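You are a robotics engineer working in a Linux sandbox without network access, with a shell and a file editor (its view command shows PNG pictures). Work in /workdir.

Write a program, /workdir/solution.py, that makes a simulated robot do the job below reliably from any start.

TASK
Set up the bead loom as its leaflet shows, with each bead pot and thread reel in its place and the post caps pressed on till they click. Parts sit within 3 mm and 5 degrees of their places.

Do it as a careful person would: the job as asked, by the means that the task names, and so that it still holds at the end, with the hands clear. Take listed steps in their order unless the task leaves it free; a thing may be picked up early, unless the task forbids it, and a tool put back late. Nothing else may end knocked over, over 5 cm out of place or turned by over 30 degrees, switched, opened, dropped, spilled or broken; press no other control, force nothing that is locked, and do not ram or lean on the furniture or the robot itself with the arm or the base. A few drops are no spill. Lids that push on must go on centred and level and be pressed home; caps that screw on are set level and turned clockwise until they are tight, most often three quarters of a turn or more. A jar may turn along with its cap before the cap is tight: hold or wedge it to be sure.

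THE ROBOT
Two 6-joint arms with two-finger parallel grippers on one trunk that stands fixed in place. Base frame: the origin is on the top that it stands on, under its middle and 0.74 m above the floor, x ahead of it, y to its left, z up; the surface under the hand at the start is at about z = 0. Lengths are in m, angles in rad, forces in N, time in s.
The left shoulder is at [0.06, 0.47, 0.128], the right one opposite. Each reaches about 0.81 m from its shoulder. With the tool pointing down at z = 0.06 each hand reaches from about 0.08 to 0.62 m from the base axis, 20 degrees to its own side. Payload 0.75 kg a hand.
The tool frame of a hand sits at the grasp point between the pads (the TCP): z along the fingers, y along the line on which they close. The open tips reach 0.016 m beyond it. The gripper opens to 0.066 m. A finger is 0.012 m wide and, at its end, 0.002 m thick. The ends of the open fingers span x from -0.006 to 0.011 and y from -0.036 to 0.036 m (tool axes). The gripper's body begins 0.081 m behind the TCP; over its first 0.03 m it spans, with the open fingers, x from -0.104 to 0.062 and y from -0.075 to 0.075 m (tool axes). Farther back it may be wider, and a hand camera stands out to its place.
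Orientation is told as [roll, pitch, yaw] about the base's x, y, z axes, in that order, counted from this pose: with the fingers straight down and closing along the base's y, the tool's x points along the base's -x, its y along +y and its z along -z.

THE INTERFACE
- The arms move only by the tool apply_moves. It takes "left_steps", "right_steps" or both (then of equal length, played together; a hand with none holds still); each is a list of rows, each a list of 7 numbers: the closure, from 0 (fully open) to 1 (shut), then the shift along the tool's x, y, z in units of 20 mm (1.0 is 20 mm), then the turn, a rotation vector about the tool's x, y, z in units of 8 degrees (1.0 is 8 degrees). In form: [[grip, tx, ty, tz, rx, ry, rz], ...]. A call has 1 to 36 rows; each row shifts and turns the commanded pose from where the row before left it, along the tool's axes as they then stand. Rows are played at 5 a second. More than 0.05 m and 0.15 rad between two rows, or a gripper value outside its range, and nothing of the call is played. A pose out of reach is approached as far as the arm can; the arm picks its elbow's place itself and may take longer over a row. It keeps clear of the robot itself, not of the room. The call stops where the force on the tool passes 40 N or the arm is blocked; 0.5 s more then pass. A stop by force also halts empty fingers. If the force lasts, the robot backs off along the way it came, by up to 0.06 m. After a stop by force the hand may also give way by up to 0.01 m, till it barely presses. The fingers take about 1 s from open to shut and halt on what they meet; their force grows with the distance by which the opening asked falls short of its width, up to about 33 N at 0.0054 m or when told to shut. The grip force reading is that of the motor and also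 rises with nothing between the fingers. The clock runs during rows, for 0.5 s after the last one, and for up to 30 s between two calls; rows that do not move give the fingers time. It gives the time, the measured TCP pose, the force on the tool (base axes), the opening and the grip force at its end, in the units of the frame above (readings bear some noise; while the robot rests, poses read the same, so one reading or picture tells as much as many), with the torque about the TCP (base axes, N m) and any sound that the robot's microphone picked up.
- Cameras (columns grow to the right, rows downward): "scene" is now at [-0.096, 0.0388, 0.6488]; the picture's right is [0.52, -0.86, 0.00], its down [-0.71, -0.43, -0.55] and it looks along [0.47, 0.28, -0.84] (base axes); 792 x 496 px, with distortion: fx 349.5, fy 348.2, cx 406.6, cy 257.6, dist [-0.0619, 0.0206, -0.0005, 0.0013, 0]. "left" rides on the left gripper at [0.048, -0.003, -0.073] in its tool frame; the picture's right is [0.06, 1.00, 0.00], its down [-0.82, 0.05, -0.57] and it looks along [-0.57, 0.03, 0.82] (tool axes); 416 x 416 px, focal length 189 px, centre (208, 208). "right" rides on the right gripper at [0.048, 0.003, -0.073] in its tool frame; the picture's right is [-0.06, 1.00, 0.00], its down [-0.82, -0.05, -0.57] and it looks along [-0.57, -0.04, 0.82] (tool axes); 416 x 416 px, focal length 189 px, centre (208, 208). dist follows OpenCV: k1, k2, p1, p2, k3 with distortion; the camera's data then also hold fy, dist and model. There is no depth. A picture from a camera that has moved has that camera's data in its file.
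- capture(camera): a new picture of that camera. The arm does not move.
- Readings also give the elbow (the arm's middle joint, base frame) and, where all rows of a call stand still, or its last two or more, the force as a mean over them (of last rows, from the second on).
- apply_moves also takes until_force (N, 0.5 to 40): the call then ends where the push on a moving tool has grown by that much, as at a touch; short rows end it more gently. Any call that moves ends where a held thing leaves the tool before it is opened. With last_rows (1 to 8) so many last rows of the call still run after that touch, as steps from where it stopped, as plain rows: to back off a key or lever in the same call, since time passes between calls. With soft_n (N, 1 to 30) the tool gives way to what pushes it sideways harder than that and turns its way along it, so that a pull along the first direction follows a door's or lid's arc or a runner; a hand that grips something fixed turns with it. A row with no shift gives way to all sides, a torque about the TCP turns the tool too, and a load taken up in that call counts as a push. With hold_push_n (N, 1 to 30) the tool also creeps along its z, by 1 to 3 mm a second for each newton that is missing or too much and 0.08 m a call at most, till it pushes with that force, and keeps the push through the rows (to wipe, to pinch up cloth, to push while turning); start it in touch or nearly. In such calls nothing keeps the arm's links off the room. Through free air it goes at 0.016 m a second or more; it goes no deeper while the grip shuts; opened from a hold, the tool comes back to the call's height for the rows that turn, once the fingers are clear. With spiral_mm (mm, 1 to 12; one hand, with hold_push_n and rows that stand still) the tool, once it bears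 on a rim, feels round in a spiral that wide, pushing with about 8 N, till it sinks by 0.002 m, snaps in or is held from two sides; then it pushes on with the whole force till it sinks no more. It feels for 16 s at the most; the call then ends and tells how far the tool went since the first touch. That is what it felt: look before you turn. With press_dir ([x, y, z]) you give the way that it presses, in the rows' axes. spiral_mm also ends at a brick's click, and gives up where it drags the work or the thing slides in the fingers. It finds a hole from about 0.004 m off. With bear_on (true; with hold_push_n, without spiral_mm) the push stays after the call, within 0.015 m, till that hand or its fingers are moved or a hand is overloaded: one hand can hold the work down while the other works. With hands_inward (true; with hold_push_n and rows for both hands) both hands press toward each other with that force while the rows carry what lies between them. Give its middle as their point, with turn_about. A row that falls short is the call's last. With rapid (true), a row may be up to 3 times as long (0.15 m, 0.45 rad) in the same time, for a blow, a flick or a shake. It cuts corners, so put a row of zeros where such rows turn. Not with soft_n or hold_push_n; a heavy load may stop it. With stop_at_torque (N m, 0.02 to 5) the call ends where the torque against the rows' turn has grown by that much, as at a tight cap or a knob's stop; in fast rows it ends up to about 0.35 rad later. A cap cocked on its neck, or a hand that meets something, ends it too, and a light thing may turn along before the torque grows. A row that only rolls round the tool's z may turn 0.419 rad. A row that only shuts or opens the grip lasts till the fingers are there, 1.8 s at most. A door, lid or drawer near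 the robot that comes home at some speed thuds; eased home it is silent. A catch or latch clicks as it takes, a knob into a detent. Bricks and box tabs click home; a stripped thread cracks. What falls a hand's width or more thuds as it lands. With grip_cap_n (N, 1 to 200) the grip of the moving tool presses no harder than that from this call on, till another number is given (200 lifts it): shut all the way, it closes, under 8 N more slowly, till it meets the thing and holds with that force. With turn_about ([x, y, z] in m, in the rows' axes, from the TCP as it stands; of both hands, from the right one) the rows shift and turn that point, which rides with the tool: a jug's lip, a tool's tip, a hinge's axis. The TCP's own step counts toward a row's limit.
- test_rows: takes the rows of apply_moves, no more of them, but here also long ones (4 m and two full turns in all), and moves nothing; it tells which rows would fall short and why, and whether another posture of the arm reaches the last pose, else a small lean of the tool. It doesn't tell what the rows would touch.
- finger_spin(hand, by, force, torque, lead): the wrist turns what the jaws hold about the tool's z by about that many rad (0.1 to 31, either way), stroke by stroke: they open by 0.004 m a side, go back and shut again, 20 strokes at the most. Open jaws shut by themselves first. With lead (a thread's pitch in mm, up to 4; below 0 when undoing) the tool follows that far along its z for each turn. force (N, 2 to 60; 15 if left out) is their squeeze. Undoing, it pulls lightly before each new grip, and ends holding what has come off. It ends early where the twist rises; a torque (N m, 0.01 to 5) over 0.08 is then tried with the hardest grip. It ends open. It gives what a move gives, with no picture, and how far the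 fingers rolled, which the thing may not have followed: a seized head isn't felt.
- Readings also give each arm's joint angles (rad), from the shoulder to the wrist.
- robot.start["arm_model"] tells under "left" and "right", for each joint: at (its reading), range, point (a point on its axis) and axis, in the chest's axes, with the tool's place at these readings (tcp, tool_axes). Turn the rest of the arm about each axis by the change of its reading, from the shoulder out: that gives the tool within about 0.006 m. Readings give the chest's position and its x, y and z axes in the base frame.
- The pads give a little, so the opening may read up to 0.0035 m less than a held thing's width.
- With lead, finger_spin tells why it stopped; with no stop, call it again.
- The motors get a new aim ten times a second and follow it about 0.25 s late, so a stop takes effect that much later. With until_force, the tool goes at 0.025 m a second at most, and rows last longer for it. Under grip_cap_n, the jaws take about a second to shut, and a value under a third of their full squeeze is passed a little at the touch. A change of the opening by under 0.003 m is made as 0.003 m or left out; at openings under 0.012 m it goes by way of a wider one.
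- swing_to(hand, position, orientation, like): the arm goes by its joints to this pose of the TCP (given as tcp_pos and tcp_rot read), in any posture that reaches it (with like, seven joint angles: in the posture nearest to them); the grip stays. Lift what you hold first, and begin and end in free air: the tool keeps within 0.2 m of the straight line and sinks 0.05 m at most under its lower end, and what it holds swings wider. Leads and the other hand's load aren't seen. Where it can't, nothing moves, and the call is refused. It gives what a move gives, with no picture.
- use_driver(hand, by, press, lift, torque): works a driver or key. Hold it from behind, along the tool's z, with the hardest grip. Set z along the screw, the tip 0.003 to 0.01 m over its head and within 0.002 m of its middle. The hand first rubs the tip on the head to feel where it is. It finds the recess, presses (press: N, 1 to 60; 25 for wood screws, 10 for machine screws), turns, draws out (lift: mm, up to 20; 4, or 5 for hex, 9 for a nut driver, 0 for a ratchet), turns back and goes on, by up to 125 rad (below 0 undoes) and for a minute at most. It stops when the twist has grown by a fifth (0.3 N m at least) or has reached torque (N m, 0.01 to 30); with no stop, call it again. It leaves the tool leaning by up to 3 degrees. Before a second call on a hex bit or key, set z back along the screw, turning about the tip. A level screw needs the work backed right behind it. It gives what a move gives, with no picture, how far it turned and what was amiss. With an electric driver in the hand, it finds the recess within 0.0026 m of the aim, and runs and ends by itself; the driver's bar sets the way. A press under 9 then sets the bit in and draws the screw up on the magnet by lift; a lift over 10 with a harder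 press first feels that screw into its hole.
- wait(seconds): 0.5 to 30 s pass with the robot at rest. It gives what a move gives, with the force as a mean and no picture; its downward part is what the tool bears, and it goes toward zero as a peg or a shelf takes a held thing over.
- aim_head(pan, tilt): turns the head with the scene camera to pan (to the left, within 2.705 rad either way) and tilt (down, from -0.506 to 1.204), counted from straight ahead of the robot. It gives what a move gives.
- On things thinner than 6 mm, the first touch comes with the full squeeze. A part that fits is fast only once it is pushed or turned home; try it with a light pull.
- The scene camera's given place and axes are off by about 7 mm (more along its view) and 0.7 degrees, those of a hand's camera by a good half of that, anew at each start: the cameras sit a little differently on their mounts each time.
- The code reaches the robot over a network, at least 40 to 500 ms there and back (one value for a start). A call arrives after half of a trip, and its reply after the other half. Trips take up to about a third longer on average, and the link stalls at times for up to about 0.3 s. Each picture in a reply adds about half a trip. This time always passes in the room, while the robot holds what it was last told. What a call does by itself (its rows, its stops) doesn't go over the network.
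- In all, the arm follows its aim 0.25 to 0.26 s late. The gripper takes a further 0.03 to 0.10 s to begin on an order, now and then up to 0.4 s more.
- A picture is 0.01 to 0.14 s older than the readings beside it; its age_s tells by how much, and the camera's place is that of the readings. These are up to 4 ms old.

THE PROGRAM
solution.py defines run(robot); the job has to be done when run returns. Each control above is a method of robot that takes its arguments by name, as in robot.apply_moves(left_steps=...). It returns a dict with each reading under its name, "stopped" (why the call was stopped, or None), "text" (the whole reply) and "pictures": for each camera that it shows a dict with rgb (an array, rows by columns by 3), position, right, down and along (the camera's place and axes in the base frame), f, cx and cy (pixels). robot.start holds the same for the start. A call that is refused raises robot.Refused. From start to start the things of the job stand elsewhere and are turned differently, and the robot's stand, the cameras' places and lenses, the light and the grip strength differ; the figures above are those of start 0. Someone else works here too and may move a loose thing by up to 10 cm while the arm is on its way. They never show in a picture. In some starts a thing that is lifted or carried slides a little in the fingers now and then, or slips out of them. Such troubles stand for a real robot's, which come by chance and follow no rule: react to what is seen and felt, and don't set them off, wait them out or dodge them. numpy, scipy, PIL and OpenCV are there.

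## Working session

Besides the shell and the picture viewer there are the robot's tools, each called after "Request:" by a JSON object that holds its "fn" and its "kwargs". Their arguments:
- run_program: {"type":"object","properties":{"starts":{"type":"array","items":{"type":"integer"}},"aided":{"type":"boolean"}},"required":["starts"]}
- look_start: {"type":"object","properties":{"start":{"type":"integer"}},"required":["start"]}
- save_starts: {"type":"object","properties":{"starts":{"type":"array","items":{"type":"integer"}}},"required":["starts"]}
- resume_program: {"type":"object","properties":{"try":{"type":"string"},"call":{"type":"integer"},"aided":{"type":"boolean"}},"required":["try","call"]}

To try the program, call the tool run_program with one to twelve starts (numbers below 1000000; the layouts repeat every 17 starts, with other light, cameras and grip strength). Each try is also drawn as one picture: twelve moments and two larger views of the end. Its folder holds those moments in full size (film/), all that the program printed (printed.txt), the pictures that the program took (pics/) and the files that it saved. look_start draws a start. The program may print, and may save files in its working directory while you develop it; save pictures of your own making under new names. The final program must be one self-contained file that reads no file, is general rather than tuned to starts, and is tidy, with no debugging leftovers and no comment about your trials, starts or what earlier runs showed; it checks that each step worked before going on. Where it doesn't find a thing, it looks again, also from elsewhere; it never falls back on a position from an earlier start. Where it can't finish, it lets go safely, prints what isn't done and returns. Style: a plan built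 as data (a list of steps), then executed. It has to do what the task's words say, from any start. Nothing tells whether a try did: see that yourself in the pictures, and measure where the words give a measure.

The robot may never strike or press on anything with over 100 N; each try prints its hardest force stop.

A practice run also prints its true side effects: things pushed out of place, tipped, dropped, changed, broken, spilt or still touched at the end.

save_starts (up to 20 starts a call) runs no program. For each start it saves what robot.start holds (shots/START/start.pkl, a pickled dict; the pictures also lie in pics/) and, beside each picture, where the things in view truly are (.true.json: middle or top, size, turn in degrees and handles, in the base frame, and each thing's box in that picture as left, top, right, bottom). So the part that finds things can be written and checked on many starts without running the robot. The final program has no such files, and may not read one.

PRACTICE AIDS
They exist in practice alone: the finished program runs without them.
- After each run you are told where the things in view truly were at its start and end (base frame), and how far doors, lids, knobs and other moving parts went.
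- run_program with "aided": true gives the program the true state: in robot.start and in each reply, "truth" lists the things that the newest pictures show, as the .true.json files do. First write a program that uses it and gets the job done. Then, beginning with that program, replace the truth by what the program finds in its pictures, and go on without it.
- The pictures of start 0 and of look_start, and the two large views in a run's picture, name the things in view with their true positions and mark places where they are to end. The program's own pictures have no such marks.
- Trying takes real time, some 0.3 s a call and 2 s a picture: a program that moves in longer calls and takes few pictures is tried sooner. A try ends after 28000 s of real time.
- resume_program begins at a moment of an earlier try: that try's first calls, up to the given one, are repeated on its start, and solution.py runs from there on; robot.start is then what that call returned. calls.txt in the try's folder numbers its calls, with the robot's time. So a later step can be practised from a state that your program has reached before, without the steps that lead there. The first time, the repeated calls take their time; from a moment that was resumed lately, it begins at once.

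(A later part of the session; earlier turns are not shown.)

```bash
cd /workdir; cat src/h_moves.py
```

```text
# ---------------------------------------------------------------- choosing moves

RELAY_COST, TURN_COST = 2.5, 14.0


@dataclass
class Move:
    """A part taken up and put down with one grip."""
    part: Body
    pick: Hold
    put: Hold
    stop: np.ndarray = None     # the pose on the table in which it ends, if not in the part's place
    onward: float = 0.0         # the cost of what is then left to do

    @property
    def cost(self):
        return self.pick.cost + self.put.cost + self.onward


@dataclass
class Drag:
    """The loom slid along the table by a hold on one corner."""
    pick: Hold
    pull: np.ndarray

    def loom_after(self, loom, share):
        """The loom's x, y and yaw after a share of the pull; it trails behind the corner."""
        step, gyration = share * self.pull[:2] / 4, 0.012
        for count in range(4):
            lever = self.pick.part[:2, 3] + count * step - loom[:2]
            shift = (gyration * step + lever * (lever @ step)) / (gyration + lever @ lever)
            loom = loom + np.r_[shift, (lever[0] * shift[1] - lever[1] * shift[0]) / gyration]
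        return loom

    def tool_after(self, loom, share):
        return nudged(self.pick.tool, np.r_[share * self.pull, 0, 0, (self.loom_after(loom, share) - loom)[2]])


def steadied(put):
    """Adds to the cost of fitting a reel with a stretched arm, which shakes enough to wedge it on its pin."""
    if put.arm and put.grip.kind.shape == "reel":
        put.cost += 10 * max(1.4 - put.arm.chain.angles(put.tool)[2], 0)
    return put


class Planner:
    """Chooses the hand and the grip, and what has to be done first where no grip will do."""

    def __init__(self, bench):
        self.bench, self.failed = bench, []

    def hold(self, arm, grip, poses, obstacles, rolls=ROLLS[:1]):
        return best_hold(arm, grip, poses, obstacles, rolls, [hold.tool for hold in self.failed if hold.arm is arm])

    def holds(self, kind, pose, obstacles, picking=False):
        """The best hold for each arm and grip."""
        poses = like_poses(kind, pose)
        return (self.hold(arm, grip, poses, obstacles, grip.rolls if picking else ROLLS[:1])
                for grip in Grip.all_for(kind, pose) for arm in self.bench.arms)

    def can_pick(self, part, *without, ahead=()):
        obstacles = self.bench.obstacles(part, *without, ahead=ahead)
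        return any(hold.cost < TOUCH_COST for hold in self.holds(part.kind, part.pose, obstacles, True))

    def can_put(self, step, *without):
        obstacles = self.bench.obstacles(*without, ahead=self.bench.plan[:self.bench.plan.index(step)])
        return any(hold.cost < TOUCH_COST for hold in self.holds(step.kind, self.bench.goal(step), obstacles))

    def free_spots(self, part):
        """Spots on the table where the part could stand, the roomiest first."""
        obstacles = self.bench.obstacles(part)
        spots = np.mgrid[0.14:0.46:0.025, -0.2:0.5:0.025].reshape(2, -1).T
        room = np.array([obstacles.gaps(np.array([[x, y, 0.005], [x, y, 0.03]])).min() for x, y in spots])
        return [spots[number] for number in np.argsort(-room) if room[number] > part.kind.half[:2].min() + 0.016]

    def onward(self, pose, kind, puts, obstacles):
        """The cost of taking a part on from a pose on the table: to one of the puts, or a quarter turn upright."""
        poses, turns = like_poses(kind, pose), kind.turns_from(pose[2, :3])
        if not turns:
            return min((put.cost + self.hold(put.arm, put.grip, poses, obstacles).cost for put in puts), default=np.inf)
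        better = [rest for rest in kind.rests if kind.turns_from(rest[2]) < turns]
        grips = [grip for grip in Grip.all_for(kind, pose) if any(map(grip.suits, better))]
        return min(self.hold(arm, grip, [pose], obstacles).cost for grip in grips for arm in self.bench.arms)

    def relay(self, best, part, picks, puts, worst=np.inf):
        """A move cheaper than `best`, if any, that stands the part where another grip or the other hand takes it on."""
        bench, kind = self.bench, part.kind
        picks, puts = (sorted((hold for hold in holds if hold.arm), key=cost_of) for holds in (picks, puts))
        now, later, spots = bench.obstacles(part), bench.obstacles(part, ahead=bench.plan), self.free_spots(part)
        for rest in sorted(kind.rests, key=lambda rest: kind.turns_from(rest[2])):
            turns, suited = kind.turns_from(rest[2]), [pick for pick in picks if pick.grip.suits(rest)]
            yaws = np.arange(12 if abs(rest[2, 2]) < 0.5 else 1 if kind.round else 6) * np.pi / 6
            choices = list(itertools.product(spots, yaws)) if suited else []
            righted = turns < kind.turns_from(part.pose[2, :3])
            for count, ((x, y), yaw) in enumerate(choices):
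                pose, toll = kind.standing(x, y, yaw, rest), RELAY_COST + TURN_COST * turns
                least = toll + suited[0].cost + (puts[0].cost if puts else worst)
                if best.cost < least + 1 + 4 * (1 + turns) * count / len(choices):
                    break
                onward = toll + min(self.onward(pose, kind, puts[:5], later), TURN_COST - 2 if righted else worst)
                if onward + suited[0].cost < best.cost and bench.is_free(Body(kind, pose), part, 0.016):
                    for pick in itertools.takewhile(lambda pick: onward + pick.cost < best.cost, suited):
                        put = self.hold(pick.arm, pick.grip, like_poses(kind, pose), now)
                        best = cheapest([best, Move(part, pick, put, pose, onward)])
        return best

    def bring(self, part, step, direct=True):
        """The move that brings a loose part to the step's place, or to where it is easier to take from."""
        obstacles = self.bench.obstacles(part)
        picks = list(self.holds(part.kind, part.pose, obstacles, True))
        puts = list(map(steadied, self.holds(part.kind, self.bench.goal(step), obstacles)))
        direct = direct and not part.askew
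        best = cheapest(Move(part, pick, put if direct else Hold(np.inf)) for pick, put in zip(picks, puts))
        return best, picks, puts

    def step_for(self, kind):
        return next(step for step in self.bench.plan if step.kind is kind and step not in self.bench.done)

    def set_aside(self, part):
        move, picks, puts = self.bring(part, self.step_for(part.kind), direct=False)
        return self.relay(move, part, picks, puts)

    def first_move(self, step, parts):
        """What an empty hand should do for the step: mostly, to bring one of the parts."""
        bench, goal = self.bench, self.bench.goal(step)
        on_top = [part for part in bench.loose
                  if part.guessed and part.at[2] > goal[2, 3] + 0.01 and length(part.at - goal[:3, 3]) < 0.12]
        if on_top:
            return self.set_aside(max(on_top, key=lambda part: part.at[2]))
        parts = [part for part in parts if part.askew] or parts
        options = sorted((self.bring(part, step) for part in parts), key=lambda option: option[0].cost)
        best = options[0][0]
        for move, picks, puts in options:
            best = self.relay(best, move.part, picks, puts)
        others = [part for part in bench.loose if part is not best.part]
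        near_goal, near_part = ([part for part in others if length(part.at - spot) < 0.18]
                                for spot in (goal[:3, 3], best.part.at))
        if not self.can_put(step, best.part):
            in_the_way = [part for part in near_goal if self.can_put(step, best.part, part)]
            drag = not in_the_way and self.drag(step)
            if drag:
                return drag
        elif best.pick.cost > TOUCH_COST:
            in_the_way = [part for part in near_part if self.can_pick(best.part, part)]
        else:
            in_the_way = [part for part in near_goal if not self.can_pick(part, *others, best.part, ahead=[step])]
        moves = (self.set_aside(part) for part in in_the_way)
        return next((move for move in moves if max(move.pick.cost, move.put.cost) < TOUCH_COST), best)

    def way_out(self, part, hold):
        """The sideways shift, mostly none, that takes a held part from under whatever overhangs it."""
        obstacles, points, straight = self.bench.obstacles(part), part.filling(1), np.zeros(3)

        def is_clear(shift):
            rises = (points + shift + height * UP for height in np.arange(0.005, 0.09, 0.01))
            return hold.arm.margin(shifted(hold.tool, shift)) > 0 and min(map(min, map(obstacles.gaps, rises))) > 0.002

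        def cost(shift):
            return obstacles.crowding(shifted(hold.tool, shift + 0.005 * UP), hold.grip.width) + 100 * length(shift)
        shifts = (reach * about_z(angle)[:, 0] for reach in (0.012, 0.024) for angle in np.arange(12) * np.pi / 6)
        if part.guessed or is_clear(straight):
            return straight
        return min(filter(is_clear, shifts), key=cost, default=straight)

    def next_move(self, step, arm):
        """Where the part in the hand should be put down."""
        bench, load, obstacles = self.bench, self.bench.load, self.bench.obstacles()
        direct = load.kind is step.kind and step not in bench.done and not load.askew
        goal = bench.goal(step if direct else self.step_for(load.kind))
        put = steadied(self.hold(arm, load, like_poses(load.kind, goal), obstacles)) if direct else Hold(np.inf)
        move = Move(load.body(arm.pose), Hold(0, arm, load), put)
        puts = map(steadied, self.holds(load.kind, goal, obstacles))
        return self.relay(move, move.part, [move.pick], puts, worst=4 * TOUCH_COST)

    def poke(self, step):
        """The hold that presses most nearly straight on a placed part."""
        poses, obstacles = turns_of(self.bench.goal(step), np.pi / 10), self.bench.obstacles()
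        return cheapest(self.hold(arm, Poke(step.kind, lean), poses, obstacles)
                        for arm in self.bench.arms for lean in LEANS)

    def drag(self, step):
        """The least drag that lets the hands get at all places that are left, if there is one."""
        bench, obstacles = self.bench, self.bench.obstacles()
        loom, drags = bench.calibration["loom"], []
        start, left = loom.copy(), [other for other in [step, *bench.plan] if other not in bench.done]
        for post in (post for post in bench.plan if post.part == "post"):
            kind = post.kind if post in bench.done else PEG
            pose = shifted(bench.goal(post), (kind.half - post.kind.half)[2] * UP)
            hold = cheapest(self.holds(kind, pose, obstacles))
            drags += [Drag(hold, reach * about_z(angle)[:, 0]) for reach in np.arange(0.02, 0.15, 0.015)
                      for angle in np.arange(12) * np.pi / 6 if hold.cost < TOUCH_COST]

        def effort(drag):
            change = drag.loom_after(start, 1) - start
            return max(length(change[:2]) / 0.05, abs(change[2]) / 0.52) + drag.pick.cost / 30

        def will_do(drag):
            loom[:] = drag.loom_after(start, 0.85)
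            return (drag.pick.arm.margin(drag.tool_after(start, 1)) > 0 and bench.has_room_for_loom()
                    and all(self.can_put(other, *bench.loose) for other in left))
        best = next(filter(will_do, sorted(drags, key=effort)), None)
        loom[:] = start
        return best


def path_through(arm, stations):
    """Tool poses a row apart that lead by the joints from station to station, never lower than the straight way."""
    chain, poses = arm.chain, []
    for start, end in zip(stations, stations[1:]):
        first, last = chain.angles(start), chain.angles(end)
        count = int(np.ceil(max(length(end[:3, 3] - start[:3, 3]) / 0.035, length(last - first) / 0.125, 1)))
        for share in np.arange(1, count + 1) / count:
            pose = chain.pose(first + share * (last - first))
            pose = shifted(pose, max(start[2, 3] + share * (end[2, 3] - start[2, 3]) - pose[2, 3], 0) * UP)
            outward = about_z(chain.angles(pose)[0])[:, 0]
            pushed = (shifted(pose, out * outward) for out in np.arange(0, 0.15, 0.004))
            poses.append(next((pose for pose in pushed if chain.leftmost(chain.angles(pose)) < arm.wall), pose))
    return poses


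def clear_path(arm, goal, obstacles, load=None):
    """A path to the goal that keeps the hand and its load clear of things."""
    chain, start = arm.chain, arm.target
    points = hand_points(round(arm.width / MM))[0]
    if load:
        points = np.vstack([points, *(carry(load.pose, solid.corners) for solid in load.kind.solids)])

    def clearance(poses):
        return min(obstacles.gaps(carry(pose, points)).min() for pose in poses)

    def drawn_in(pose, share):
        angles = chain.angles(pose)
        return chain.pose(angles + share * (np.r_[angles[0], -0.2, 1.7, 0, 1.6, angles[5]] - angles))
    enough, best = min(0.025, 0.9 * clearance([start, goal])), (-np.inf, None)
    for share in (0, 0.3, 0.6, 1):
        stations = [start, drawn_in(start, share), drawn_in(goal, share), goal] if share else [start, goal]
        path = path_through(arm, stations)
        best = max(best, (clearance(path), path), key=lambda option: option[0])
        if best[0] >= enough:
            break
    return best[1]


def viewpoints(arm, spots, heights, obstacles, most):
    """Tool poses from which the hand's camera looks at one of the spots, in postures that differ as much as may be."""
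    poses, taken = [], []
    for spot, height, yaw, lean in itertools.product(spots, heights, np.arange(-3, 3.1, 0.5), (-0.6, -0.3, 0, 0.3)):
        rotation = about_z(yaw) @ about_y(lean) @ TOOL_DOWN
        sight = rotation @ unit(np.array([-0.35, 0, 1]))
        pose = frame(rotation, spot + sight * (height - spot[2]) / sight[2])
        if arm.margin(pose) > 0.12 and abs(arm.chain.angles(pose)[5]) < 1.8 and obstacles.crowding(pose, WIDEST) == 0:
            poses.append(pose)
    angles = np.reshape([arm.chain.angles(pose) for pose in poses], (-1, 6)) * [2, 2, 2, 1, 1, 0.5]
    while len(taken) < min(most, len(poses)):
        apart = np.linalg.norm(angles[:, None] - (angles[taken] if taken else angles.mean(0)), axis=2).min(1)
        taken.append(apart.argmax() if taken else apart.argmin())
    return [poses[number] for number in taken]
```

```bash
cd /workdir; cat src/b_shapes.py; cat src/f_room.py
```

```text
# ---------------------------------------------------------------- the kit

# Each paint's brightness, redness and yellowness against the table's (log units), and how far the last two vary.
PAINTS = {
    "table": (0.0, 0.0, 0.0, 0.04, 0.05), "pine": (0.35, -0.07, -0.01, 0.03, 0.04),
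    "pin": (0.0, -0.09, -0.02, 0.05, 0.06), "cherry": (-0.54, 0.31, 0.10, 0.08, 0.08),
    "mahogany": (-0.42, 0.27, 0.17, 0.07, 0.08), "walnut": (-0.66, 0.04, -0.09, 0.07, 0.08),
    "barrel": (-0.2, 0.24, 0.12, 0.06, 0.07), "steel": (0.1, -0.14, -0.19, 0.06, 0.06),
    "spring": (-0.2, -0.1, -0.18, 0.08, 0.07), "lid": (0.38, -0.14, -0.2, 0.07, 0.07),
    "white": (0.33, -0.13, -0.18, 0.06, 0.07), "paper": (0.35, -0.14, -0.17, 0.06, 0.07),
    "red": (-0.3, 0.55, -0.24, 0.25, 0.11), "blue": (-0.3, -0.42, -0.7, 0.18, 0.25),
    "yellow": (-0.2, 0.05, 0.8, 0.08, 0.25), "black": (-1.1, -0.13, -0.22, 0.06, 0.07),
    "finger": (-1.15, -0.12, -0.18, 0.06, 0.07),
}
GLARE = {"red": [(0.2, 0.2, -0.18, 0.1, 0.08)], "blue": [(0.15, -0.26, -0.42, 0.08, 0.08)],
         "white": [(0.45, -0.05, -0.08, 0.04, 0.04)], "lid": [(0.45, -0.05, -0.08, 0.05, 0.05)],
         "mahogany": [(-0.25, 0.18, 0.06, 0.04, 0.05)], "cherry": [(-0.25, 0.22, 0.0, 0.05, 0.05)]}
BOTH = (-1, 1)
ALONG_Y = frame(turn([-np.pi / 2, 0, 0]))
BOARD_TOP = 9.5
WIDEST_PART = 62        # mm that the fingers can take
RESTS = [turn(np.pi / 2 * np.array(way)) for way in ((0, 0, 0), (0, -1, 0), (1, 0, 0), (0, 2, 0))]   # z, x, y, -z up


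@dataclass(eq=False)
class Kind:
    """A kind of thing. Its origin is its middle, its z is up when it stands as in the leaflet; sizes are in mm."""
    name: str
    size: tuple
    solids: list
    round: bool = False
    period: float = np.pi       # the turn about z after which it looks the same

    @property
    def shape(self):
        return self.name.split()[-1]

    @property
    def half(self):
        return np.array(self.size) * MM / 2

    @property
    def rests(self):
        """The rolls from upright in which it can lie on a level surface and look different."""
        return [RESTS[number] for number in {"roller": [0], "reel": [0, 1], "pot": [0, 1, 3]}.get(self.shape, range(4))]

    def turns_from(self, up):
        """The quarter turns in the hand that it takes to stand it upright from where its axis `up` points upward."""
        if up[2] > 0.5 or self.shape == "roller":
            return 0
        return 1 if up[2] > -0.5 and np.abs(np.cross(up, UP)) @ self.size < WIDEST_PART else 2

    def standing(self, x, y, yaw=0.0, rest=np.eye(3), level=0.0):
        """Its pose on a level surface, rolled by `rest` from upright."""
        return frame(turn([0, 0, yaw]) @ rest, (x, y, level + np.abs(rest[2]) @ self.half))


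def post():
    slot, socket = Prism(oblong(9.2, 21.5), 6, 32), Prism(oblong(12, 12), -32, -19)
    return Kind("post", (25.6, 21.5, 64), [Prism(oblong(25.6, 21.5), -32, 32, "cherry", hollows=[slot, socket])])


def comb():
    solids = [Prism(oblong(21.5, 96), -30, 22, "mahogany"),
              Prism(disc(6.4, 0, -27, 10), -40.5, 40.5, "spring", ALONG_Y)]
    for side in BOTH:
        end = oblong(9.4, 5.6, 0, side * 43.3)
        solids += [Prism(end, 22, 29.5, "mahogany"), Prism(end, 29.5, 30, "steel")]
    return Kind("comb", (21.5, 96, 60), solids)


def roller():
    solids = [Prism(disc(20, sides=20), -33.2, 33.2, "barrel", ALONG_Y)]
    for side in BOTH:
        solids.append(Prism(disc(6.8, sides=12), *sorted((side * 33.2, side * 60.2)), "steel", ALONG_Y))
        solids.append(Prism(disc(23.6, sides=12), *sorted((side * 60.2, side * 75)), "walnut", ALONG_Y))
    return Kind("roller", (23, 150, 23), solids)


def pot(paint):
    solids = [Prism(disc(34.5), -14, 7, paint), Prism(disc(36), 7, 14, "lid"), Prism(disc(29), 14, 14.1, paint),
              Prism(disc(33), -14.1, -14, "lid")]
    return Kind(paint + " pot", (36, 36, 28), solids, True)


def reel(paint):
    core = Prism(disc(18.4, sides=20), -19, 19, "lid", hollows=[Prism(disc(6.9, sides=12), -19, 19)])
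    return Kind(paint + " reel", (29, 29, 38), [Prism(disc(29), -15, 15, paint), core], True)


def cap():
    socket = Prism(oblong(26.4, 22.4), -7.9, 0)
    return Kind("cap", (33.5, 29.5, 16), [Prism(oblong(33.5, 29.5), -7.9, 7.9, "walnut", hollows=[socket])])


def loom():
    """The loom's base: x runs along the board, and the rings are on its -y side."""
    top = BOARD_TOP
    solids = [Prism(oblong(333.7, 134), -top, top, "pine")]
    for a, b in itertools.product(BOTH, BOTH):
        solids.append(Prism(oblong(11, 11, a * 145, b * 46), top, top + 12.2, "cherry"))
        solids.append(Prism(disc(7.3, a * 102, b * 30, 14), top, top + 11.7, "cherry"))
    solids += [Prism(disc(5.3, a * 35, 36, 12), top, top + 26.7, "pin") for a in BOTH]
    for x in (-56, 0, 56):
        hollow = Prism(disc(37.7, x, -26), top, top + 6)
        solids.append(Prism(disc(44.7, x, -26), top, top + 6, "walnut", hollows=[hollow]))
    return Kind("loom", (334, 134, 2 * top), solids, period=2 * np.pi)


def leaflet():
    """A leaflet on its stand, leaning back along x."""
    wedge = Prism(oblong(174, 440), -126, 126, "paper", top_outline=oblong(2, 440, 86))
    return Kind("leaflet", (174, 440, 252), [wedge], period=2 * np.pi)


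def fingers(opening):
    """The two fingers' front halves in the tool frame."""
    def section(side, x0, x1, y0, y1):
        return oblong(x1 - x0, y1 - y0, (x0 + x1) / 2, side * (y0 + y1 + opening / MM) / 2)
    return [Prism(section(side, -22.4, 19, 5.7, 27.3), -41, 15.7, "finger",
                  top_outline=section(side, -2.05, 7.75, 0.1, 1.8)) for side in BOTH]


KINDS = {kind.name: kind for kind in (post(), comb(), roller(), cap(), pot("red"), pot("white"), pot("blue"),
                                      reel("black"), reel("yellow"))}
LOOM, LEAFLET, PEG = loom(), leaflet(), Kind("peg", (11, 11, 12.2), [])


# ---------------------------------------------------------------- what stands in the way

CARRY_HEIGHT = 0.125
TOUCH_COST = 30.0       # of a hold in which the hand would touch something


@functools.lru_cache(maxsize=None)
def hand_points(opening_mm):
    """Points on the gripper in the tool frame, and the extra room that each should be given."""
    points = []
    for side, finger in zip(BOTH, fingers(opening_mm * MM)):
        corners = finger.corners.reshape(2, 4, 3)
        rim = np.concatenate([corners, (corners + np.roll(corners, 1, 1)) / 2], 1)
        points += [rim[0] * share + rim[1] * (1 - share) for share in np.linspace(0, 1, 8)]
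        points.append(np.array([(x, side * (opening_mm / 2 + y), -55) for x in (-25, 0, 29) for y in (6, 22, 40)]) * MM)
    count = sum(map(len, points))
    points.append(np.array([(x, y, -81) for x in np.linspace(-104, 62, 11) for y in np.linspace(-75, 75, 11)]) * MM)
    points.append(np.array([(x, y, z) for x, z in ((35, -70), (66, -64), (75, -85)) for y in (-22, 0, 22)]) * MM)
    points.append(np.array([(x, y, z) for x in (-104, -20, 62) for y in (-75, 0, 75) for z in (-115, -150)]) * MM)
    points = np.vstack(points)
    return points, np.where(np.arange(len(points)) < count, 0, 0.005)


def headroom(tool, opening):
    """How far the hand could sink before it came too near the table."""
    points, extra = hand_points(round(min(opening, WIDEST) / MM))
    return (points @ tool[2, :3] - 1.5 * extra).min() + tool[2, 3] - 0.0015


@dataclass
class Block:
    """An obstacle: a box, or an upright cylinder where it is round."""
    pose: np.ndarray
    half: tuple
    round: bool = False

    @staticmethod
    def around(body):
        if body.kind is LEAFLET:
            slope = np.arctan2(*LEAFLET.half[[0, 2]])
            half = (0.02, LEAFLET.half[1], length(LEAFLET.half[[0, 2]]))
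            return [Block(body.pose @ frame(about_y(slope)) @ upright(0.02, 0), half)]
        if body.kind.shape in ("loom", "comb", "roller"):
            return [Block(body.pose @ frame(None, solid.middle), np.ptp(solid.corners, axis=0) / 2, bool(solid.hollows))
                    for solid in body.solids]
        return [Block(body.pose, body.kind.half, body.kind.round)]


class Obstacles:
    def __init__(self, blocks):
        self.poses = np.array([block.pose for block in blocks])
        self.halves = np.array([block.half for block in blocks])
        self.round = np.array([block.round for block in blocks])

    def gaps(self, points, extra=0.0):
        """For each obstacle nearby, its distance from the nearest of the points; below zero where they are inside."""
        middle = points.mean(0)
        near = (np.linalg.norm(self.poses[:, :3, 3] - middle, axis=1) - np.linalg.norm(self.halves, axis=1)
                < np.linalg.norm(points - middle, axis=1).max() + 0.05)
        local = (points - self.poses[near, None, :3, 3]) @ self.poses[near, :3, :3]
        beyond, circular = np.abs(local) - self.halves[near, None], self.round[near]
        beyond[circular, :, 0] = np.linalg.norm(local[circular, :, :2], axis=2) - self.halves[near][circular, :1]
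        beyond[circular, :, 1] = -1
        distance = np.linalg.norm(np.maximum(beyond, 0), axis=2) + np.minimum(beyond.max(2), 0)
        return np.r_[(distance - extra).min(1), 0.05]

    def widest_opening(self, tool, width):
        """How far the fingers can open round a part and stay as clear of other things as of the part."""
        def room(opening):
            points, extra = hand_points(round(opening / MM))
            return min(self.gaps(carry(tool, points[extra == 0])).min(), (opening - width) / 2)
        return max(np.arange(WIDEST, width + 0.007, -0.003), key=room, default=WIDEST)

    def crowding(self, tool, opening, floor=0.0):
        """A cost that grows as the hand comes close to things, and steeply where it would touch them."""
        if headroom(tool, opening) < floor:
            return np.inf
        points, extra = hand_points(round(min(opening, WIDEST) / MM))
        gaps = self.gaps(carry(tool, points), extra)
        touching = gaps[gaps < 0.001] - 0.001
        return float(2 * (np.maximum(1 - gaps / 0.014, 0) ** 2).sum() + (TOUCH_COST - 3000 * touching).sum())


def fixed_blocks(arms):
    """The walls, the head's pole and the arms' stands."""
    back, side = WORK_AREA[1, 0], arms[0].wall
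    blocks = [Block(upright(back + 0.1, 0, 0.3), (0.1, 1, 0.3)), Block(upright(0.3, side + 0.1, 0.3), (1, 0.1, 0.3)),
              Block(upright(0, 0, 0.01), (0.05, 0.05, 0.01), True),
              Block(frame(about_y(-0.2)), (0.027, 0.027, 0.5), True)]
    for arm in arms:
        x, y, _ = arm.chain.shoulder
        blocks += [Block(upright(x, y, 0.043), (0.117, 0.117, 0.043), True),
                   Block(upright(x, y, 0.09), (0.075, 0.075, 0.09), True)]
    return blocks


def find_wall(finder):
    """The y at which the table's colour ends to the left, or None where the view doesn't show it."""
    view, lines = finder.view, np.arange(0.5, 0.8, 0.004)
    pixels = view.project(np.array([[(x, y, 0) for x in np.arange(0.18, 0.66, 0.01)] for y in lines]))
    warmth = cv2.remap(finder.tones[..., 1] + finder.tones[..., 2], np.float32(pixels), None, cv2.INTER_LINEAR)
    shown = view.shows(pixels)
    both = shown[4:] & shown[:-4]
    drops = [np.median(row[marks]) if marks.sum() > 8 else 0 for row, marks in zip(warmth[:-4] - warmth[4:], both)]
    return np.average(lines[2:-2], weights=np.greater(drops, 0.6 * max(drops))) if max(drops) > 0.08 else None


def mask_robot(view, arms):
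    """Hides the robot's own links in a view from the head."""
    eye = view.pose[:3, 3]
    links = [((0, 0, 0), (0, 0, 0), 0.052), ((0, 0, 0), (-0.09, 0, 0.45), 0.028)]
    for arm in arms:
        shoulder, elbow, wrist, tool = arm.chain.joints(arm.chain.angles(arm.reading))
        foot, palm = shoulder * [1, 1, 0], tool[:3, 3] - 0.1 * tool[:3, 2]
        links += [(foot, foot, 0.105), (foot, shoulder, 0.07), (shoulder, elbow, 0.045), (elbow, wrist, 0.05),
                  (wrist, palm, 0.05), (palm, palm, 0.11), (palm, tool[:3, 3], 0.05)]
    for start, end, radius in links:
        for middle in np.linspace(start, end, 12):
            if (middle - eye) @ view.pose[:3, 2] > radius + 0.05:
                rim = np.c_[disc(2 * radius, sides=16), np.zeros(16)]
                rim = np.vstack([rim, rim[:, [0, 2, 1]], rim[:, [2, 0, 1]]]) if middle[2] > 0 else rim
                cv2.fillConvexPoly(view.hidden, cv2.convexHull(np.int32(view.project(middle + rim))), 1)


def unknown_blocks(finder, known, wall):
    """Columns for whatever a view shows on the table besides the known things."""
    view, (low, high) = finder.view, WORK_AREA
    explained = view.hidden.copy()
    for solid, body in ((solid, body) for body in known for solid in body.solids):
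        cv2.fillConvexPoly(explained, cv2.convexHull(np.int32(view.project(carry(body.pose, solid.corners)))), 1)
    strange = (finder.paint_map("table") < 0.25) & (cv2.dilate(explained, np.ones((11, 11), np.uint8)) == 0)
    strange = cv2.morphologyEx(np.uint8(strange), cv2.MORPH_OPEN, np.ones((2, 2), np.uint8))
    strange = cv2.dilate(strange, np.ones((3, 3), np.uint8))
    spots = np.mgrid[0:high[0] - 0.05:0.005, low[1]:wall - 0.04:0.005].reshape(2, -1).T
    levels = np.arange(0, 0.11, 0.005)
    columns = view.project(np.c_[spots, np.zeros(len(spots))][:, None] + np.outer(levels, UP)).astype(np.float32)
    heights = np.concatenate([np.cumprod(cv2.remap(strange, rows, None, cv2.INTER_NEAREST), 1).sum(1) * 0.005
                              for rows in np.array_split(columns, 4)])
    tallest = {}
    for spot, height in zip(spots[heights > 0.012], heights[heights > 0.012]):
        key = tuple(np.round(spot / 0.015))
        tallest[key] = max(tallest.get(key, 0), height)
    return [Block(upright(x * 0.015, y * 0.015, height / 2), (0.006, 0.006, height / 2))
            for (x, y), height in tallest.items()]


# ---------------------------------------------------------------- choosing grips

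GRIP_POINT = np.array([0.0025, 0, 0.009])       # where the fingers bear on what they hold, in the tool frame
FINGERTIP = np.array([0.0028, 0, 0.0157])
# For each upright shape, the best first: the axis that the fingers close along, the width there, and the spot
# where they bear, as offsets from its middle across that axis and upward; all in mm.
GRIPS = {
    "pot": [("y", 36, 0, 4), ("y", 36, 0, 7)],
    "reel": [("y", 29, 0, 2)],
    "comb": [("x", 21.5, across, 7) for across in (0, -36, 36)],
    "post": [(*side, across, 5) for across in (0, -7, 7) for side in (("y", 21.5), ("x", 25.6))],
    "roller": [("x", 20, 0, -1.6), ("x", 20, 0, 3), ("x", 6.8, -46, 1), ("x", 6.8, 46, 1)],
    "cap": [("y", 29.5, 0, 2.5), ("x", 33.5, 0, 2.5)],
    "peg": [("y", 11, 0, 3.5), ("x", 11, 0, 3.5)],
}
CLOSING = {"y": np.eye(3), "x": about_z(np.pi / 2)}
AXES = np.vstack([np.eye(3), -np.eye(3)])
LEANS = np.radians([0, 12, -12, 24, -24, 36, -36, 48, -48])
TURNING_LEANS = np.radians([0, 24, -24, 42, -42, 48, -48])
ROLLS = (0.0, 0.22, -0.22, 0.44, -0.44, 0.66, -0.66)


@dataclass
class Grip:
    kind: Kind
    axes: np.ndarray    # in the part's frame: across the grip, along its closing line, and upward
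    width: float
    place: np.ndarray   # where the fingers bear, in these axes
    lean: float         # about the closing line
    cost: float
    floor = 0.0         # the height that the hand has to stay above

    @staticmethod
    def all_for(kind, pose):
        """The grips on a part that lies as at the pose."""
        up, table = AXES[(AXES @ pose[2, :3]).argmax()], GRIPS[kind.shape]
        if not kind.turns_from(up):
            return [Grip(kind, CLOSING[axis], width * MM, np.array([across, 0, height]) * MM, lean,
                         cost=1.5 * ((across, height) != table[0][2:]))
                    for axis, width, across, height in table for lean in LEANS]
        lines = [line for line in AXES
                 if not line @ up and np.abs(line) @ kind.size < WIDEST_PART and not (kind.round and line[2])]
        return [Grip(kind, np.c_[np.cross(line, up), line, up], 2 * np.abs(line) @ kind.half,
                     np.array([np.sign(lean), 0, 1]) * 0.0025, lean, cost=0)
                for line in lines for lean in TURNING_LEANS]

    @property
    def rise(self):
        return np.abs(self.axes[:, 2]) @ self.kind.half

    @property
    def depth(self):
        """How far the part reaches in between the fingers."""
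        return self.rise - self.place[2] + (FINGERTIP - GRIP_POINT)[2]

    @property
    def rolls(self):
        """The hand may take a part rolled towards one finger if the part is tall enough to swing into line."""
        return ROLLS if self.rise > 0.025 else ROLLS[:1]

    def span(self, roll=0.0):
        """The opening that the part takes up."""
        return self.width * np.cos(roll) + self.depth * np.sin(abs(roll))

    def tool(self, roll=0.0):
        """The tool's pose in the part's frame."""
        rotation, pivot = about_y(self.lean) @ TOOL_DOWN, self.rise - self.depth / 2
        straight = frame(rotation, self.place - pivot * UP - rotation @ GRIP_POINT)
        return frame(self.axes) @ frame(turn([roll, 0, 0]), pivot * UP) @ straight

    def suits(self, rest):
        """Whether it can put the part on the table rolled by `rest` from upright, which must not be a step back."""
        kind = self.kind
        tools = (pose @ self.tool() for pose in like_poses(kind, kind.standing(0, 0, 0, rest)))
        return kind.turns_from(rest[2]) <= kind.turns_from(self.axes[:, 2]) and any(
            tool[2, 2] < -0.55 and headroom(tool, self.width + 0.012) > self.floor for tool in tools)


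@dataclass
class Load(Grip):
    """The grip on a part that is in the hand, with the part's pose in the tool frame as it was last seen."""
    pose: np.ndarray
    askew: bool = False     # it has to be stood on the table before it goes to its place
    jolted: bool = False    # it may have turned in the fingers
    floor = -0.02           # it has to be put down even if it has slid up between the fingers

    def tool(self, roll=0.0):
        return inverse(self.pose)

    def body(self, tool):
        return Body(self.kind, tool @ self.pose)


class Poke(Grip):
    """The shut fingers with their lowest point on the middle of the part's top."""

    def __init__(self, kind, lean):
        super().__init__(kind, np.eye(3), 0.0, kind.half * UP, lean, 0.0)

    def tool(self, roll=0.0):
        rotation = about_y(self.lean) @ TOOL_DOWN
        return frame(rotation, self.place - rotation @ (FINGERTIP - [0.0045 * np.sign(self.lean), 0, 0]))


@dataclass
class Hold:
    """One way to have a part in the hand at some pose."""
    cost: float
    arm: Arm = None
    grip: Grip = None
    part: np.ndarray = None         # the part's pose, turned into the one of its like poses that the grip refers to
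    roll: float = 0.0

    @property
    def tool(self):
        return self.part @ self.grip.tool(self.roll)


def cost_of(option):
    return option.cost


def cheapest(options):
    return min(options, key=cost_of)


def like_poses(kind, pose):
    """The poses in which the part fills the same space the same way up."""
    if kind.shape == "roller":
        level = upright(*pose[:3, 3], np.arctan2(-pose[0, 1], pose[1, 1]))
        return [level @ frame(about_z(yaw) @ about_y(roll)) for yaw in (0, np.pi) for roll in np.linspace(-0.6, 0.6, 9)]
    return turns_of(pose, np.pi / 10 if kind.round else kind.period)


def turns_of(pose, step):
    return [pose @ frame(about_z(yaw)) for yaw in np.arange(0, 2 * np.pi - 0.01, step)]


def lift_of(body):
    """The way up from where a part is to where it is carried."""
    return max(CARRY_HEIGHT - body.at[2] + body.rise, 0.04) * UP


def backed(tool, height=CARRY_HEIGHT + 0.016):
    """The tool's pose drawn back along the fingers till it is at the height."""
    return shifted(tool, tool[:3, 2] * max(height - tool[2, 3], 0) / tool[2, 2])


def best_hold(arm, grip, poses, obstacles, rolls=ROLLS[:1], failed=()):
    """The cheapest way for the arm to have the grip on a part at one of the poses; it shuns failed tool poses."""
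    holds = []
    for roll in rolls:
        local = grip.tool(roll)
        for pose in poses:
            tool = pose @ local
            margin = arm.margin(tool) if tool[2, 2] < -0.4 else 0
            if margin > 0:
                raised = shifted(tool, lift_of(Body(grip.kind, pose)))
                margin = min(margin, arm.margin(raised), arm.margin(backed(tool)))
                cost = (1.2 * max(1 - margin / 0.25, 0) ** 2 + np.abs(arm.chain.angles(tool)) @ [0, 0, 0, 0.6, 0, 0.08]
                        + 2 * np.arccos(min(-tool[2, 2], 1)) ** 2 + (2 + 10 * abs(roll)) * (roll != 0) + grip.cost
                        + sum(2.0 for other in failed if length(difference(tool, other) * [15, 15, 15, 1, 1, 1]) < 0.4))
                if margin > 0:
                    holds.append(Hold(cost, arm, grip, pose, roll))
    best = Hold(np.inf)
    for hold in sorted(holds, key=cost_of):
        if hold.cost < best.cost:
            floor = min(hold.part[2, 3] - Body(grip.kind, hold.part).rise, 0) + grip.floor
            hold.cost += obstacles.crowding(hold.tool, grip.span(hold.roll) + 0.012, floor)
            best = cheapest([best, hold])
    return best
```

```bash
cd /workdir; cat src/d_finder.py; cat dev/x_drop2.py; cat /tmp/q5.py; cat /tmp/q6.py
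```

```text
# ---------------------------------------------------------------- finding things

WORK_AREA = np.array([[-0.08, -0.45], [0.68, 0.68]])


@dataclass(eq=False)
class Sighting(Body):
    colour: float = 0.0
    support: float = 0.0
    seen: float = 0.0

    @property
    def merit(self):
        return self.support * np.sqrt(self.colour)

    @property
    def passable(self):
        """Whether it will do where the thing was expected; glare may have washed its colours out."""
        return self.support > 0.45 and self.support * self.colour ** 0.3 > 0.36

    @property
    def evidence(self):
        """Among sightings of one thing, it is greatest for the plainest pose that explains the most edges."""
        odd = (np.abs(self.pose[2, :3]).max() < 0.999) + (self.at[2] - self.rise > 0.008) + (self.pose[2, 2] < 0.7) / 2
        return (self.support - 0.45) * self.seen * np.sqrt(self.colour) * 0.85 ** odd


def spun(pose, angle):
    return nudged(pose, np.r_[0, 0, 0, 0, 0, angle])


class Finder:
    """Finds things that lie on a level surface in one view: colours propose places, edges confirm them."""

    def __init__(self, view, known=()):
        self.view, self.known = view, list(known)
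        self.tones = np.log(cv2.GaussianBlur(view.rgb.astype(np.float32), (0, 0), 0.7) + DARK_FLOOR) @ TO_TONES.T
        self.tones -= self._table_tones()
        self._maps = {}

    def _table_tones(self):
        """The table's own tone at each pixel, which follows shadows and patches of sun."""
        view, small = self.view, self.tones[2::4, 2::4]
        rows, columns = np.mgrid[2:view.size[1]:4, 2:view.size[0]:4]
        pixels = np.stack([columns, rows], -1).reshape(-1, 2)
        spots = view.on_level(pixels, 0)[:, :2]
        bare = view.shows(pixels, 0) & ((spots > WORK_AREA[0]) & (spots < WORK_AREA[1])).all(1)
        bare &= cast_rays(view, view.rays(pixels), self.known)[3] < 0
        bare = bare.reshape(rows.shape) & (small[..., 1] + small[..., 2] > 0.05)
        local = np.median(small[bare] if bare.sum() > 50 else small.reshape(-1, 3), 0) + np.zeros_like(small)
        for spread, blur in (((0.5, 0.06, 0.08), 10), ((0.3, 0.04, 0.05), 5), ((0.2, 0.03, 0.04), 3)):
            weight = (bare * np.exp(-0.5 * (((small - local) / spread) ** 2).sum(2)))[..., None].astype(np.float32)
            total = cv2.GaussianBlur(weight, (0, 0), blur)[..., None] + 0.01
            local = (cv2.GaussianBlur(small * weight, (0, 0), blur) + 0.01 * local) / total
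        return cv2.resize(local, tuple(view.size.tolist()))

    def paint_map(self, paint):
        """How much each pixel looks like a paint, from 0 to 1; what is out of sight counts as 0.3."""
        if paint not in self._maps:
            like = 0
            for *tone, red, yellow in (PAINTS[paint], *GLARE.get(paint, ())):
                off = (self.tones - np.float32(tone)) / np.float32([0.33, red, yellow])
                uneven = (-1, 2) if paint == "table" else (-0.65, 1)       # the weights of too dark and too bright
                off[..., 0] = np.maximum(uneven[0] * off[..., 0], uneven[1] * off[..., 0])
                like = np.maximum(like, np.exp(-0.5 * np.maximum((off * off).sum(2) - 1.5, 0)))
            if paint not in ("table", "pine"):
                like *= like / (like + self.paint_map("table") + 1e-6)
            like[self.view.hidden > 0] = 0.3
            self._maps[paint] = like
        return self._maps[paint]

    def likeness(self, paint, pixels):
        """The paint's map at a table of pixels."""
        return np.vstack([cv2.remap(self.paint_map(paint), rows, None, cv2.INTER_NEAREST, borderValue=0.3)
                          for rows in np.array_split(pixels.astype(np.float32), 1 + len(pixels) // 30000)])

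    def colour_match(self, body, places):
        """How well the colours on and around the body would suit it with its middle at each of the places nearby."""
        view, eye, half = self.view, self.view.pose[:3, 3], body.kind.half
        step = max(half.min() / 2.6, length(half) / 16)
        ticks = np.arange(-length(half) - 2 * step, length(half) + 2.5 * step, step)
        across = np.linalg.svd((body.at - eye)[None])[2][1:]
        sheet = body.at + np.stack(np.meshgrid(ticks, ticks), -1).reshape(-1, 2) @ across
        _, _, paints, owner = cast_rays(view, unit(sheet - eye), [body])
        hit = (owner == 0).reshape(len(ticks), -1).astype(np.uint8)
        rim = cv2.dilate(hit, cv2.getStructuringElement(cv2.MORPH_CROSS, (3, 3)))
        around = (cv2.dilate(hit, np.ones((5, 5))) > rim).ravel()
        offsets, middles = np.float32(view.project(sheet) - view.project(body.at)), np.float32(view.project(places))
        scale = np.float32((body.at - eye) @ view.pose[:3, 2] / ((places - eye) @ view.pose[:3, 2]))

        def mean(paint, marks):
            marks = offsets[marks][::1 + marks.sum() // 40]
            return self.likeness(PAINT_NAMES[paint], middles[:, None] + scale[:, None, None] * marks).mean(1)
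        shown, counts = np.unique(paints[owner == 0], return_counts=True)
        if not len(shown) or not around.any():
            return np.zeros(len(places))
        inside = np.average([mean(paint, (paints == paint) & (owner == 0)) for paint in shown], 0, counts ** 0.7)
        return inside * (1 - 0.7 * mean(shown[counts.argmax()], around))

    def confirm(self, kind, pose, shift, swing, others=()):
        """The best fit of the kind's outline within about `shift` and `swing` of the pose."""
        view, body = self.view, Sighting(kind, pose)
        camera, others = view.pose, [*self.known, *others]
        pixel, radius = length(pose[:3, 3] - camera[:3, 3]) / view.focal[0], length(kind.half)

        def model(values):
            return camera, [nudged(pose, np.r_[values[:2], 0, 0, 0, values[2]])]
        values, step = np.zeros(3), max(1.5 * pixel, shift / 6)
        for reach, angle in ((shift, swing), (step, step / radius))[:1 + (step > 2.5 * pixel)]:
            step = max(1.5 * pixel, reach / 6)
            trials = lattice(values, v0=(reach, step), v1=(reach, step), v2=(min(angle, swing), step / radius))
            values = trials[search(view, [body], others, model, trials, round(max(step / pixel / 1.5, 1))).argmax()]
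        fit = refine(view, [body], others, model, values, [0.02, 0.02, 0.3 if swing else 1e-4], (3, 2, 1.5), values)
        return self._rate(body, fit, 15)

    def settle(self, sighting, tilt=1e-4):
        """Fits a sighting again with its height free too, which takes up the error in the camera's height."""
        camera, pose = self.view.pose, sighting.pose
        spreads = [0.003, 0.003, 0.004, tilt, tilt, 1e-4 if sighting.kind.round and abs(pose[2, 2]) > 0.9 else 0.06]
        fit = locate(self.view, [sighting], self.known, lambda values: (camera, [nudged(pose, values)]), spreads, 0.3)
        return self._rate(sighting, fit, 25)

    def _rate(self, sighting, fit, least):
        """Sets a sighting's scores; colours count only as far as known things leave it in sight."""
        rays = unit(sighting.filling(0.8) - self.view.pose[:3, 3])
        alone, among = ((cast_rays(self.view, rays, [sighting, *others])[3] == 0).sum() for others in ([], self.known))
        sighting.support, sighting.seen = fit.support[0] * (fit.seen[0] > least), fit.seen[0]
        sighting.colour = self.colour_match(sighting, sighting.at[None])[0] * min(2 * among / max(alone, 1), 1)
        return sighting

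    def _places(self, kind, rest, level, step, near, within):
        """Places on a grid, in view, where the picture has one of the kind's main colours."""
        view, height = self.view, kind.standing(0, 0, 0, rest)[2, 3]
        spots = np.mgrid[WORK_AREA[0, 0]:WORK_AREA[1, 0]:step, WORK_AREA[0, 1]:WORK_AREA[1, 1]:step].reshape(2, -1).T
        places = np.c_[spots, np.full(len(spots), level + height)]
        keep = view.shows(view.project(places)) & ((places - view.pose[:3, 3]) @ view.pose[:3, 2] > 0.03)
        places = places[keep if near is None else keep & (np.linalg.norm(spots - near[:2], axis=1) < within)]
        if not len(places):
            return places
        pixels = view.project(places[:, None] + np.vstack([np.eye(3), -np.eye(3)]) * [2 * step, 2 * step, 0.7 * height])
        return places[np.max([self.likeness(solid.paint, pixels).max(1) for solid in kind.solids[:2]], 0) > 0.35]

    def find(self, kind, most, rest=np.eye(3), near=None, within=0.0, level=0.0, yaws=None):
        """Sightings of the kind from up to `most` proposals, the best first."""
        half, stands = np.abs(rest[:2]) @ kind.half, abs(rest[2, 2]) > 0.9
        period = 0 if kind.round and stands else kind.period if stands else 2 * np.pi
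        swing = 0.7 * half.min() / length(half) if period else 0
        quarters = half.max() < 1.3 * half.min()
        turns = np.arange(0, period, np.pi / 2 if quarters else np.pi) if period and not yaws else [0]
        yaws = yaws or (np.linspace(0, period, int(np.ceil(period / swing)), endpoint=False) if period else [0.0])
        places = self._places(kind, rest, level, min(0.4 * half.min(), 0.012), near, within)
        rays = unit(places - self.view.pose[:3, 3])
        tiles = np.floor(rays[:, :2] / 0.2) @ [100, 1]
        scores = np.zeros((len(places), len(yaws)))
        for tile, (number, yaw) in itertools.product(np.unique(tiles), enumerate(yaws)):
            mine = places[tiles == tile]
            sample = Body(kind, kind.standing(*mine[:, :2].mean(0), yaw, rest, level))
            scores[tiles == tile, number] = self.colour_match(sample, mine)
        found = []
        for thing in self.known:
            scores[(np.abs(carry(inverse(thing.pose), places)) < thing.kind.half).all(1)] = 0
        while len(found) < most and len(places) and scores.max() > 0.28:
            best, number = np.unravel_index(scores.argmax(), scores.shape)
            pose = kind.standing(*places[best, :2], yaws[number], rest, level)
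            found.append(max((self.confirm(kind, spun(pose, angle), 0.8 * half.min(), 0.7 * swing) for angle in turns),
                             key=lambda sighting: sighting.merit))
            scores[np.linalg.norm(places - places[best], axis=1) < 1.2 * half.min()] = 0
            if found[-1].merit > 0.6:
                scores[(np.abs(carry(inverse(found[-1].pose), places)) < kind.half + half.min()).all(1)] = 0
                scores[cast_rays(self.view, rays, found[-1:])[3] == 0] = 0
        return sorted(found, key=lambda sighting: -sighting.merit)

    def find_fallen(self, kind, lead=None):
        """Sightings of the kind any way up, level or leaning, on the table or the loom; near the lead, if any."""
        rough = [sighting for rest in kind.rests for level in (0, 0.022)
                 for sighting in self.find(kind, 3, rest, lead and lead.at, 0.05, level)]
        rough += [self.confirm(kind, lead.pose, 0.01, 0.2)] if lead else []
        return [self.settle(Sighting(kind, sighting.pose), tilt)
                for sighting in rough if sighting.merit > 0.2 for tilt in (1e-4, 0.15)]

    def find_leaflets(self):
        """Sightings of leaflets, the best first; they may reach far out of the picture."""
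        found = [self.confirm(LEAFLET, rough.pose @ upright(0, along), 0.06, 0.05)
                 for rough in self.find(LEAFLET, 5, yaws=[-0.15, 0, 0.15]) for along in np.linspace(-0.2, 0.2, 5)]
        return sorted((leaflet for leaflet in found if leaflet.support > 0.24), key=lambda leaflet: -leaflet.support)

    def find_loom(self):
        """The loom's base, wherever it lies: its look from above proposes poses."""
        cell, (low, high) = 0.0025, WORK_AREA
        grid = np.moveaxis(np.mgrid[low[0] - 0.1:high[0]:cell, low[1]:high[1] + 0.1:cell], 0, -1)
        pixels = self.view.project(np.dstack([grid, np.full(grid.shape[:2], 2 * LOOM.half[2])])).astype(np.float32)
        grey = np.log(self.view.rgb.astype(np.float32) + DARK_FLOOR) @ TO_TONES[0]

        def detail(image):
            return np.clip(cv2.GaussianBlur(image, (0, 0), 1) - cv2.GaussianBlur(image, (0, 0), 4), -0.2, 0.2)
        above = detail(cv2.remap(grey, pixels, None, cv2.INTER_LINEAR, borderMode=cv2.BORDER_REPLICATE))
        proposals = []
        for yaw in np.radians(np.arange(0, 360, 3)):
            look = np.zeros((161, 161), np.float32)
            for prism in (prism for solid in LOOM.solids for prism in (solid, *solid.hollows)):
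                corners = np.int32(16 * (80 + carry(upright(0, 0, 0, yaw), prism.corners)[:, 1::-1] / cell))
                cv2.fillConvexPoly(look, cv2.convexHull(corners), PAINTS[prism.paint or "pine"][0], shift=4)
            _, score, _, (column, row) = cv2.minMaxLoc(cv2.matchTemplate(above, detail(look), cv2.TM_CCORR))
            proposals.append((score, LOOM.standing(*grid[row + 80, column + 80], yaw)))
        proposals.sort(key=lambda proposal: -proposal[0])
        poses = [spun(pose, angle) for _, pose in proposals[:3] for angle in (0, np.pi)]
        return max((self.confirm(LOOM, pose, 0.008, 0.04) for pose in poses), key=lambda sighting: sighting.support)
_plain_travel=Job.travel
_DROP={'n':0,'at':None,'last':None}
def _travel(self,arm,goal):
    start=int(os.getcwd().split('start')[-1]); b=self.bench
    if _DROP['at'] is None:
        _DROP['rng']=np.random.default_rng(start); _DROP['at']=set(_DROP['rng'].choice(17,NDROPS,replace=False).tolist()) if start in DROP_STARTS else set()
        log('DROPS AT',_DROP['at'])
    if b.load and len(b.done) in _DROP['at'] and self.active is arm:
        _DROP['at'].remove(len(b.done)); arm.anchor()
        path=clear_path(arm,goal,b.obstacles(),b.load); k=int(len(path)*_DROP['rng'].uniform(0.05,0.75))
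        arm.follow(*((q,0.045) for q in path[:k]),may_stop=True)
        arm.set_opening(arm.width+0.005); arm.follow(*((q,0.045) for q in path[k:k+2]),may_stop=True); arm.grip(arm.width+0.006); arm.grip(0)
        log('DROPPED',b.load.kind.name,'at',mm(arm.pose[:3,3])); self.check_load(arm)
    return _plain_travel(self,arm,goal)
Job.travel=_travel
NDROPS,DROP_STARTS=2,range(61,200)
import sys,glob; sys.path.insert(0,'/workdir/dev')
exec(open('/workdir/dev/load.py').read())
def variants(paint):
    top=[Prism(disc(36), 7, 14, "lid"), Prism(disc(29), 14, 14.1, paint)]
    return [Kind(paint+' pot',(36,36,28),s,True) for s in (
      [Prism(disc(34.5), -14, 7, paint),*top,Prism(disc(33), -14.1, -14, "lid")],
      [Prism(disc(34.5), -14, 7, paint),*top,Prism(disc(34.5), -14.1, -14, "lid")],
      [Prism(disc(34.5), -12.5, 7, paint),*top,Prism(disc(34.5), -14, -12.5, "lid")],
      [Prism(disc(34.5), -13, 7, paint),*top,Prism(disc(34.8), -14, -13, "lid")])]
def test(run,n,flat=False):
    v,b,o,d=load_view(run,n); f=Finder(v,[x for x in o if x.kind is not LEAFLET]); out=[]
    pose=b[0].pose
    if flat: pose=b[0].kind.standing(*b[0].at[:2],0,RESTS[3])
    for k in variants(b[0].kind.name.split()[0]):
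        s=f.settle(f.confirm(k,pose,0.008,0)); u=f.settle(Sighting(k,s.pose@frame(RESTS[3]))); out.append((s.support,s.merit,s.evidence,u.evidence))
    return np.array(out)
for n in (9,10,11,12,17,19): print(n,test('034_start126',n,True).round(2).tolist())
R={}
for run in sorted(glob.glob('/workdir/runs/033_*')):
    run=os.path.basename(run)
    for n in views_of(run,'spot')[:7]:
        name=pickle.load(open(glob.glob('/workdir/runs/%s/v/%03d_*.pkl'%(run,n))[0],'rb'))['bodies'][0][0]
        if 'pot' in name: R.setdefault(name,[]).append(test(run,n))
for k,r in R.items(): print(k,len(r),np.mean(r,0).round(2).tolist(),np.min(r,0)[:,0])
import sys,glob; sys.path.insert(0,'/workdir/dev')
exec(open('/workdir/dev/load.py').read())
class R: start=start_of(0); Refused=Exception
b=Bench(R,PLAN); P=Planner(b)
for a in b.arms: a.wall=0.65
ob=Obstacles(fixed_blocks(b.arms))
xs=[0.02,0.04,0.06,0.08,0.10,0.13]; ys=np.arange(0.33,-0.34,-0.06)
for name in sys.argv[1:]:
    k=KINDS[name]; print(name,'rows x, cols y',ys); t=time.time()
    for x in xs:
        row=[]
        for y in ys:
            n=0; tot=0
            for yaw in ([0] if k.round else np.arange(9)*np.pi/9):
                body=Body(k,k.standing(x,y,yaw))
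                if ob.gaps(body.filling(1)).min()<0.01: continue
                tot+=1; n+=not any(h.cost<TOUCH_COST for h in P.holds(k,body.pose,ob,True))
            row.append('%d/%d'%(n,tot) if n else ' . ' if tot else ' # ')
        print('%.2f'%x,' '.join(row))
    print(time.time()-t)
```

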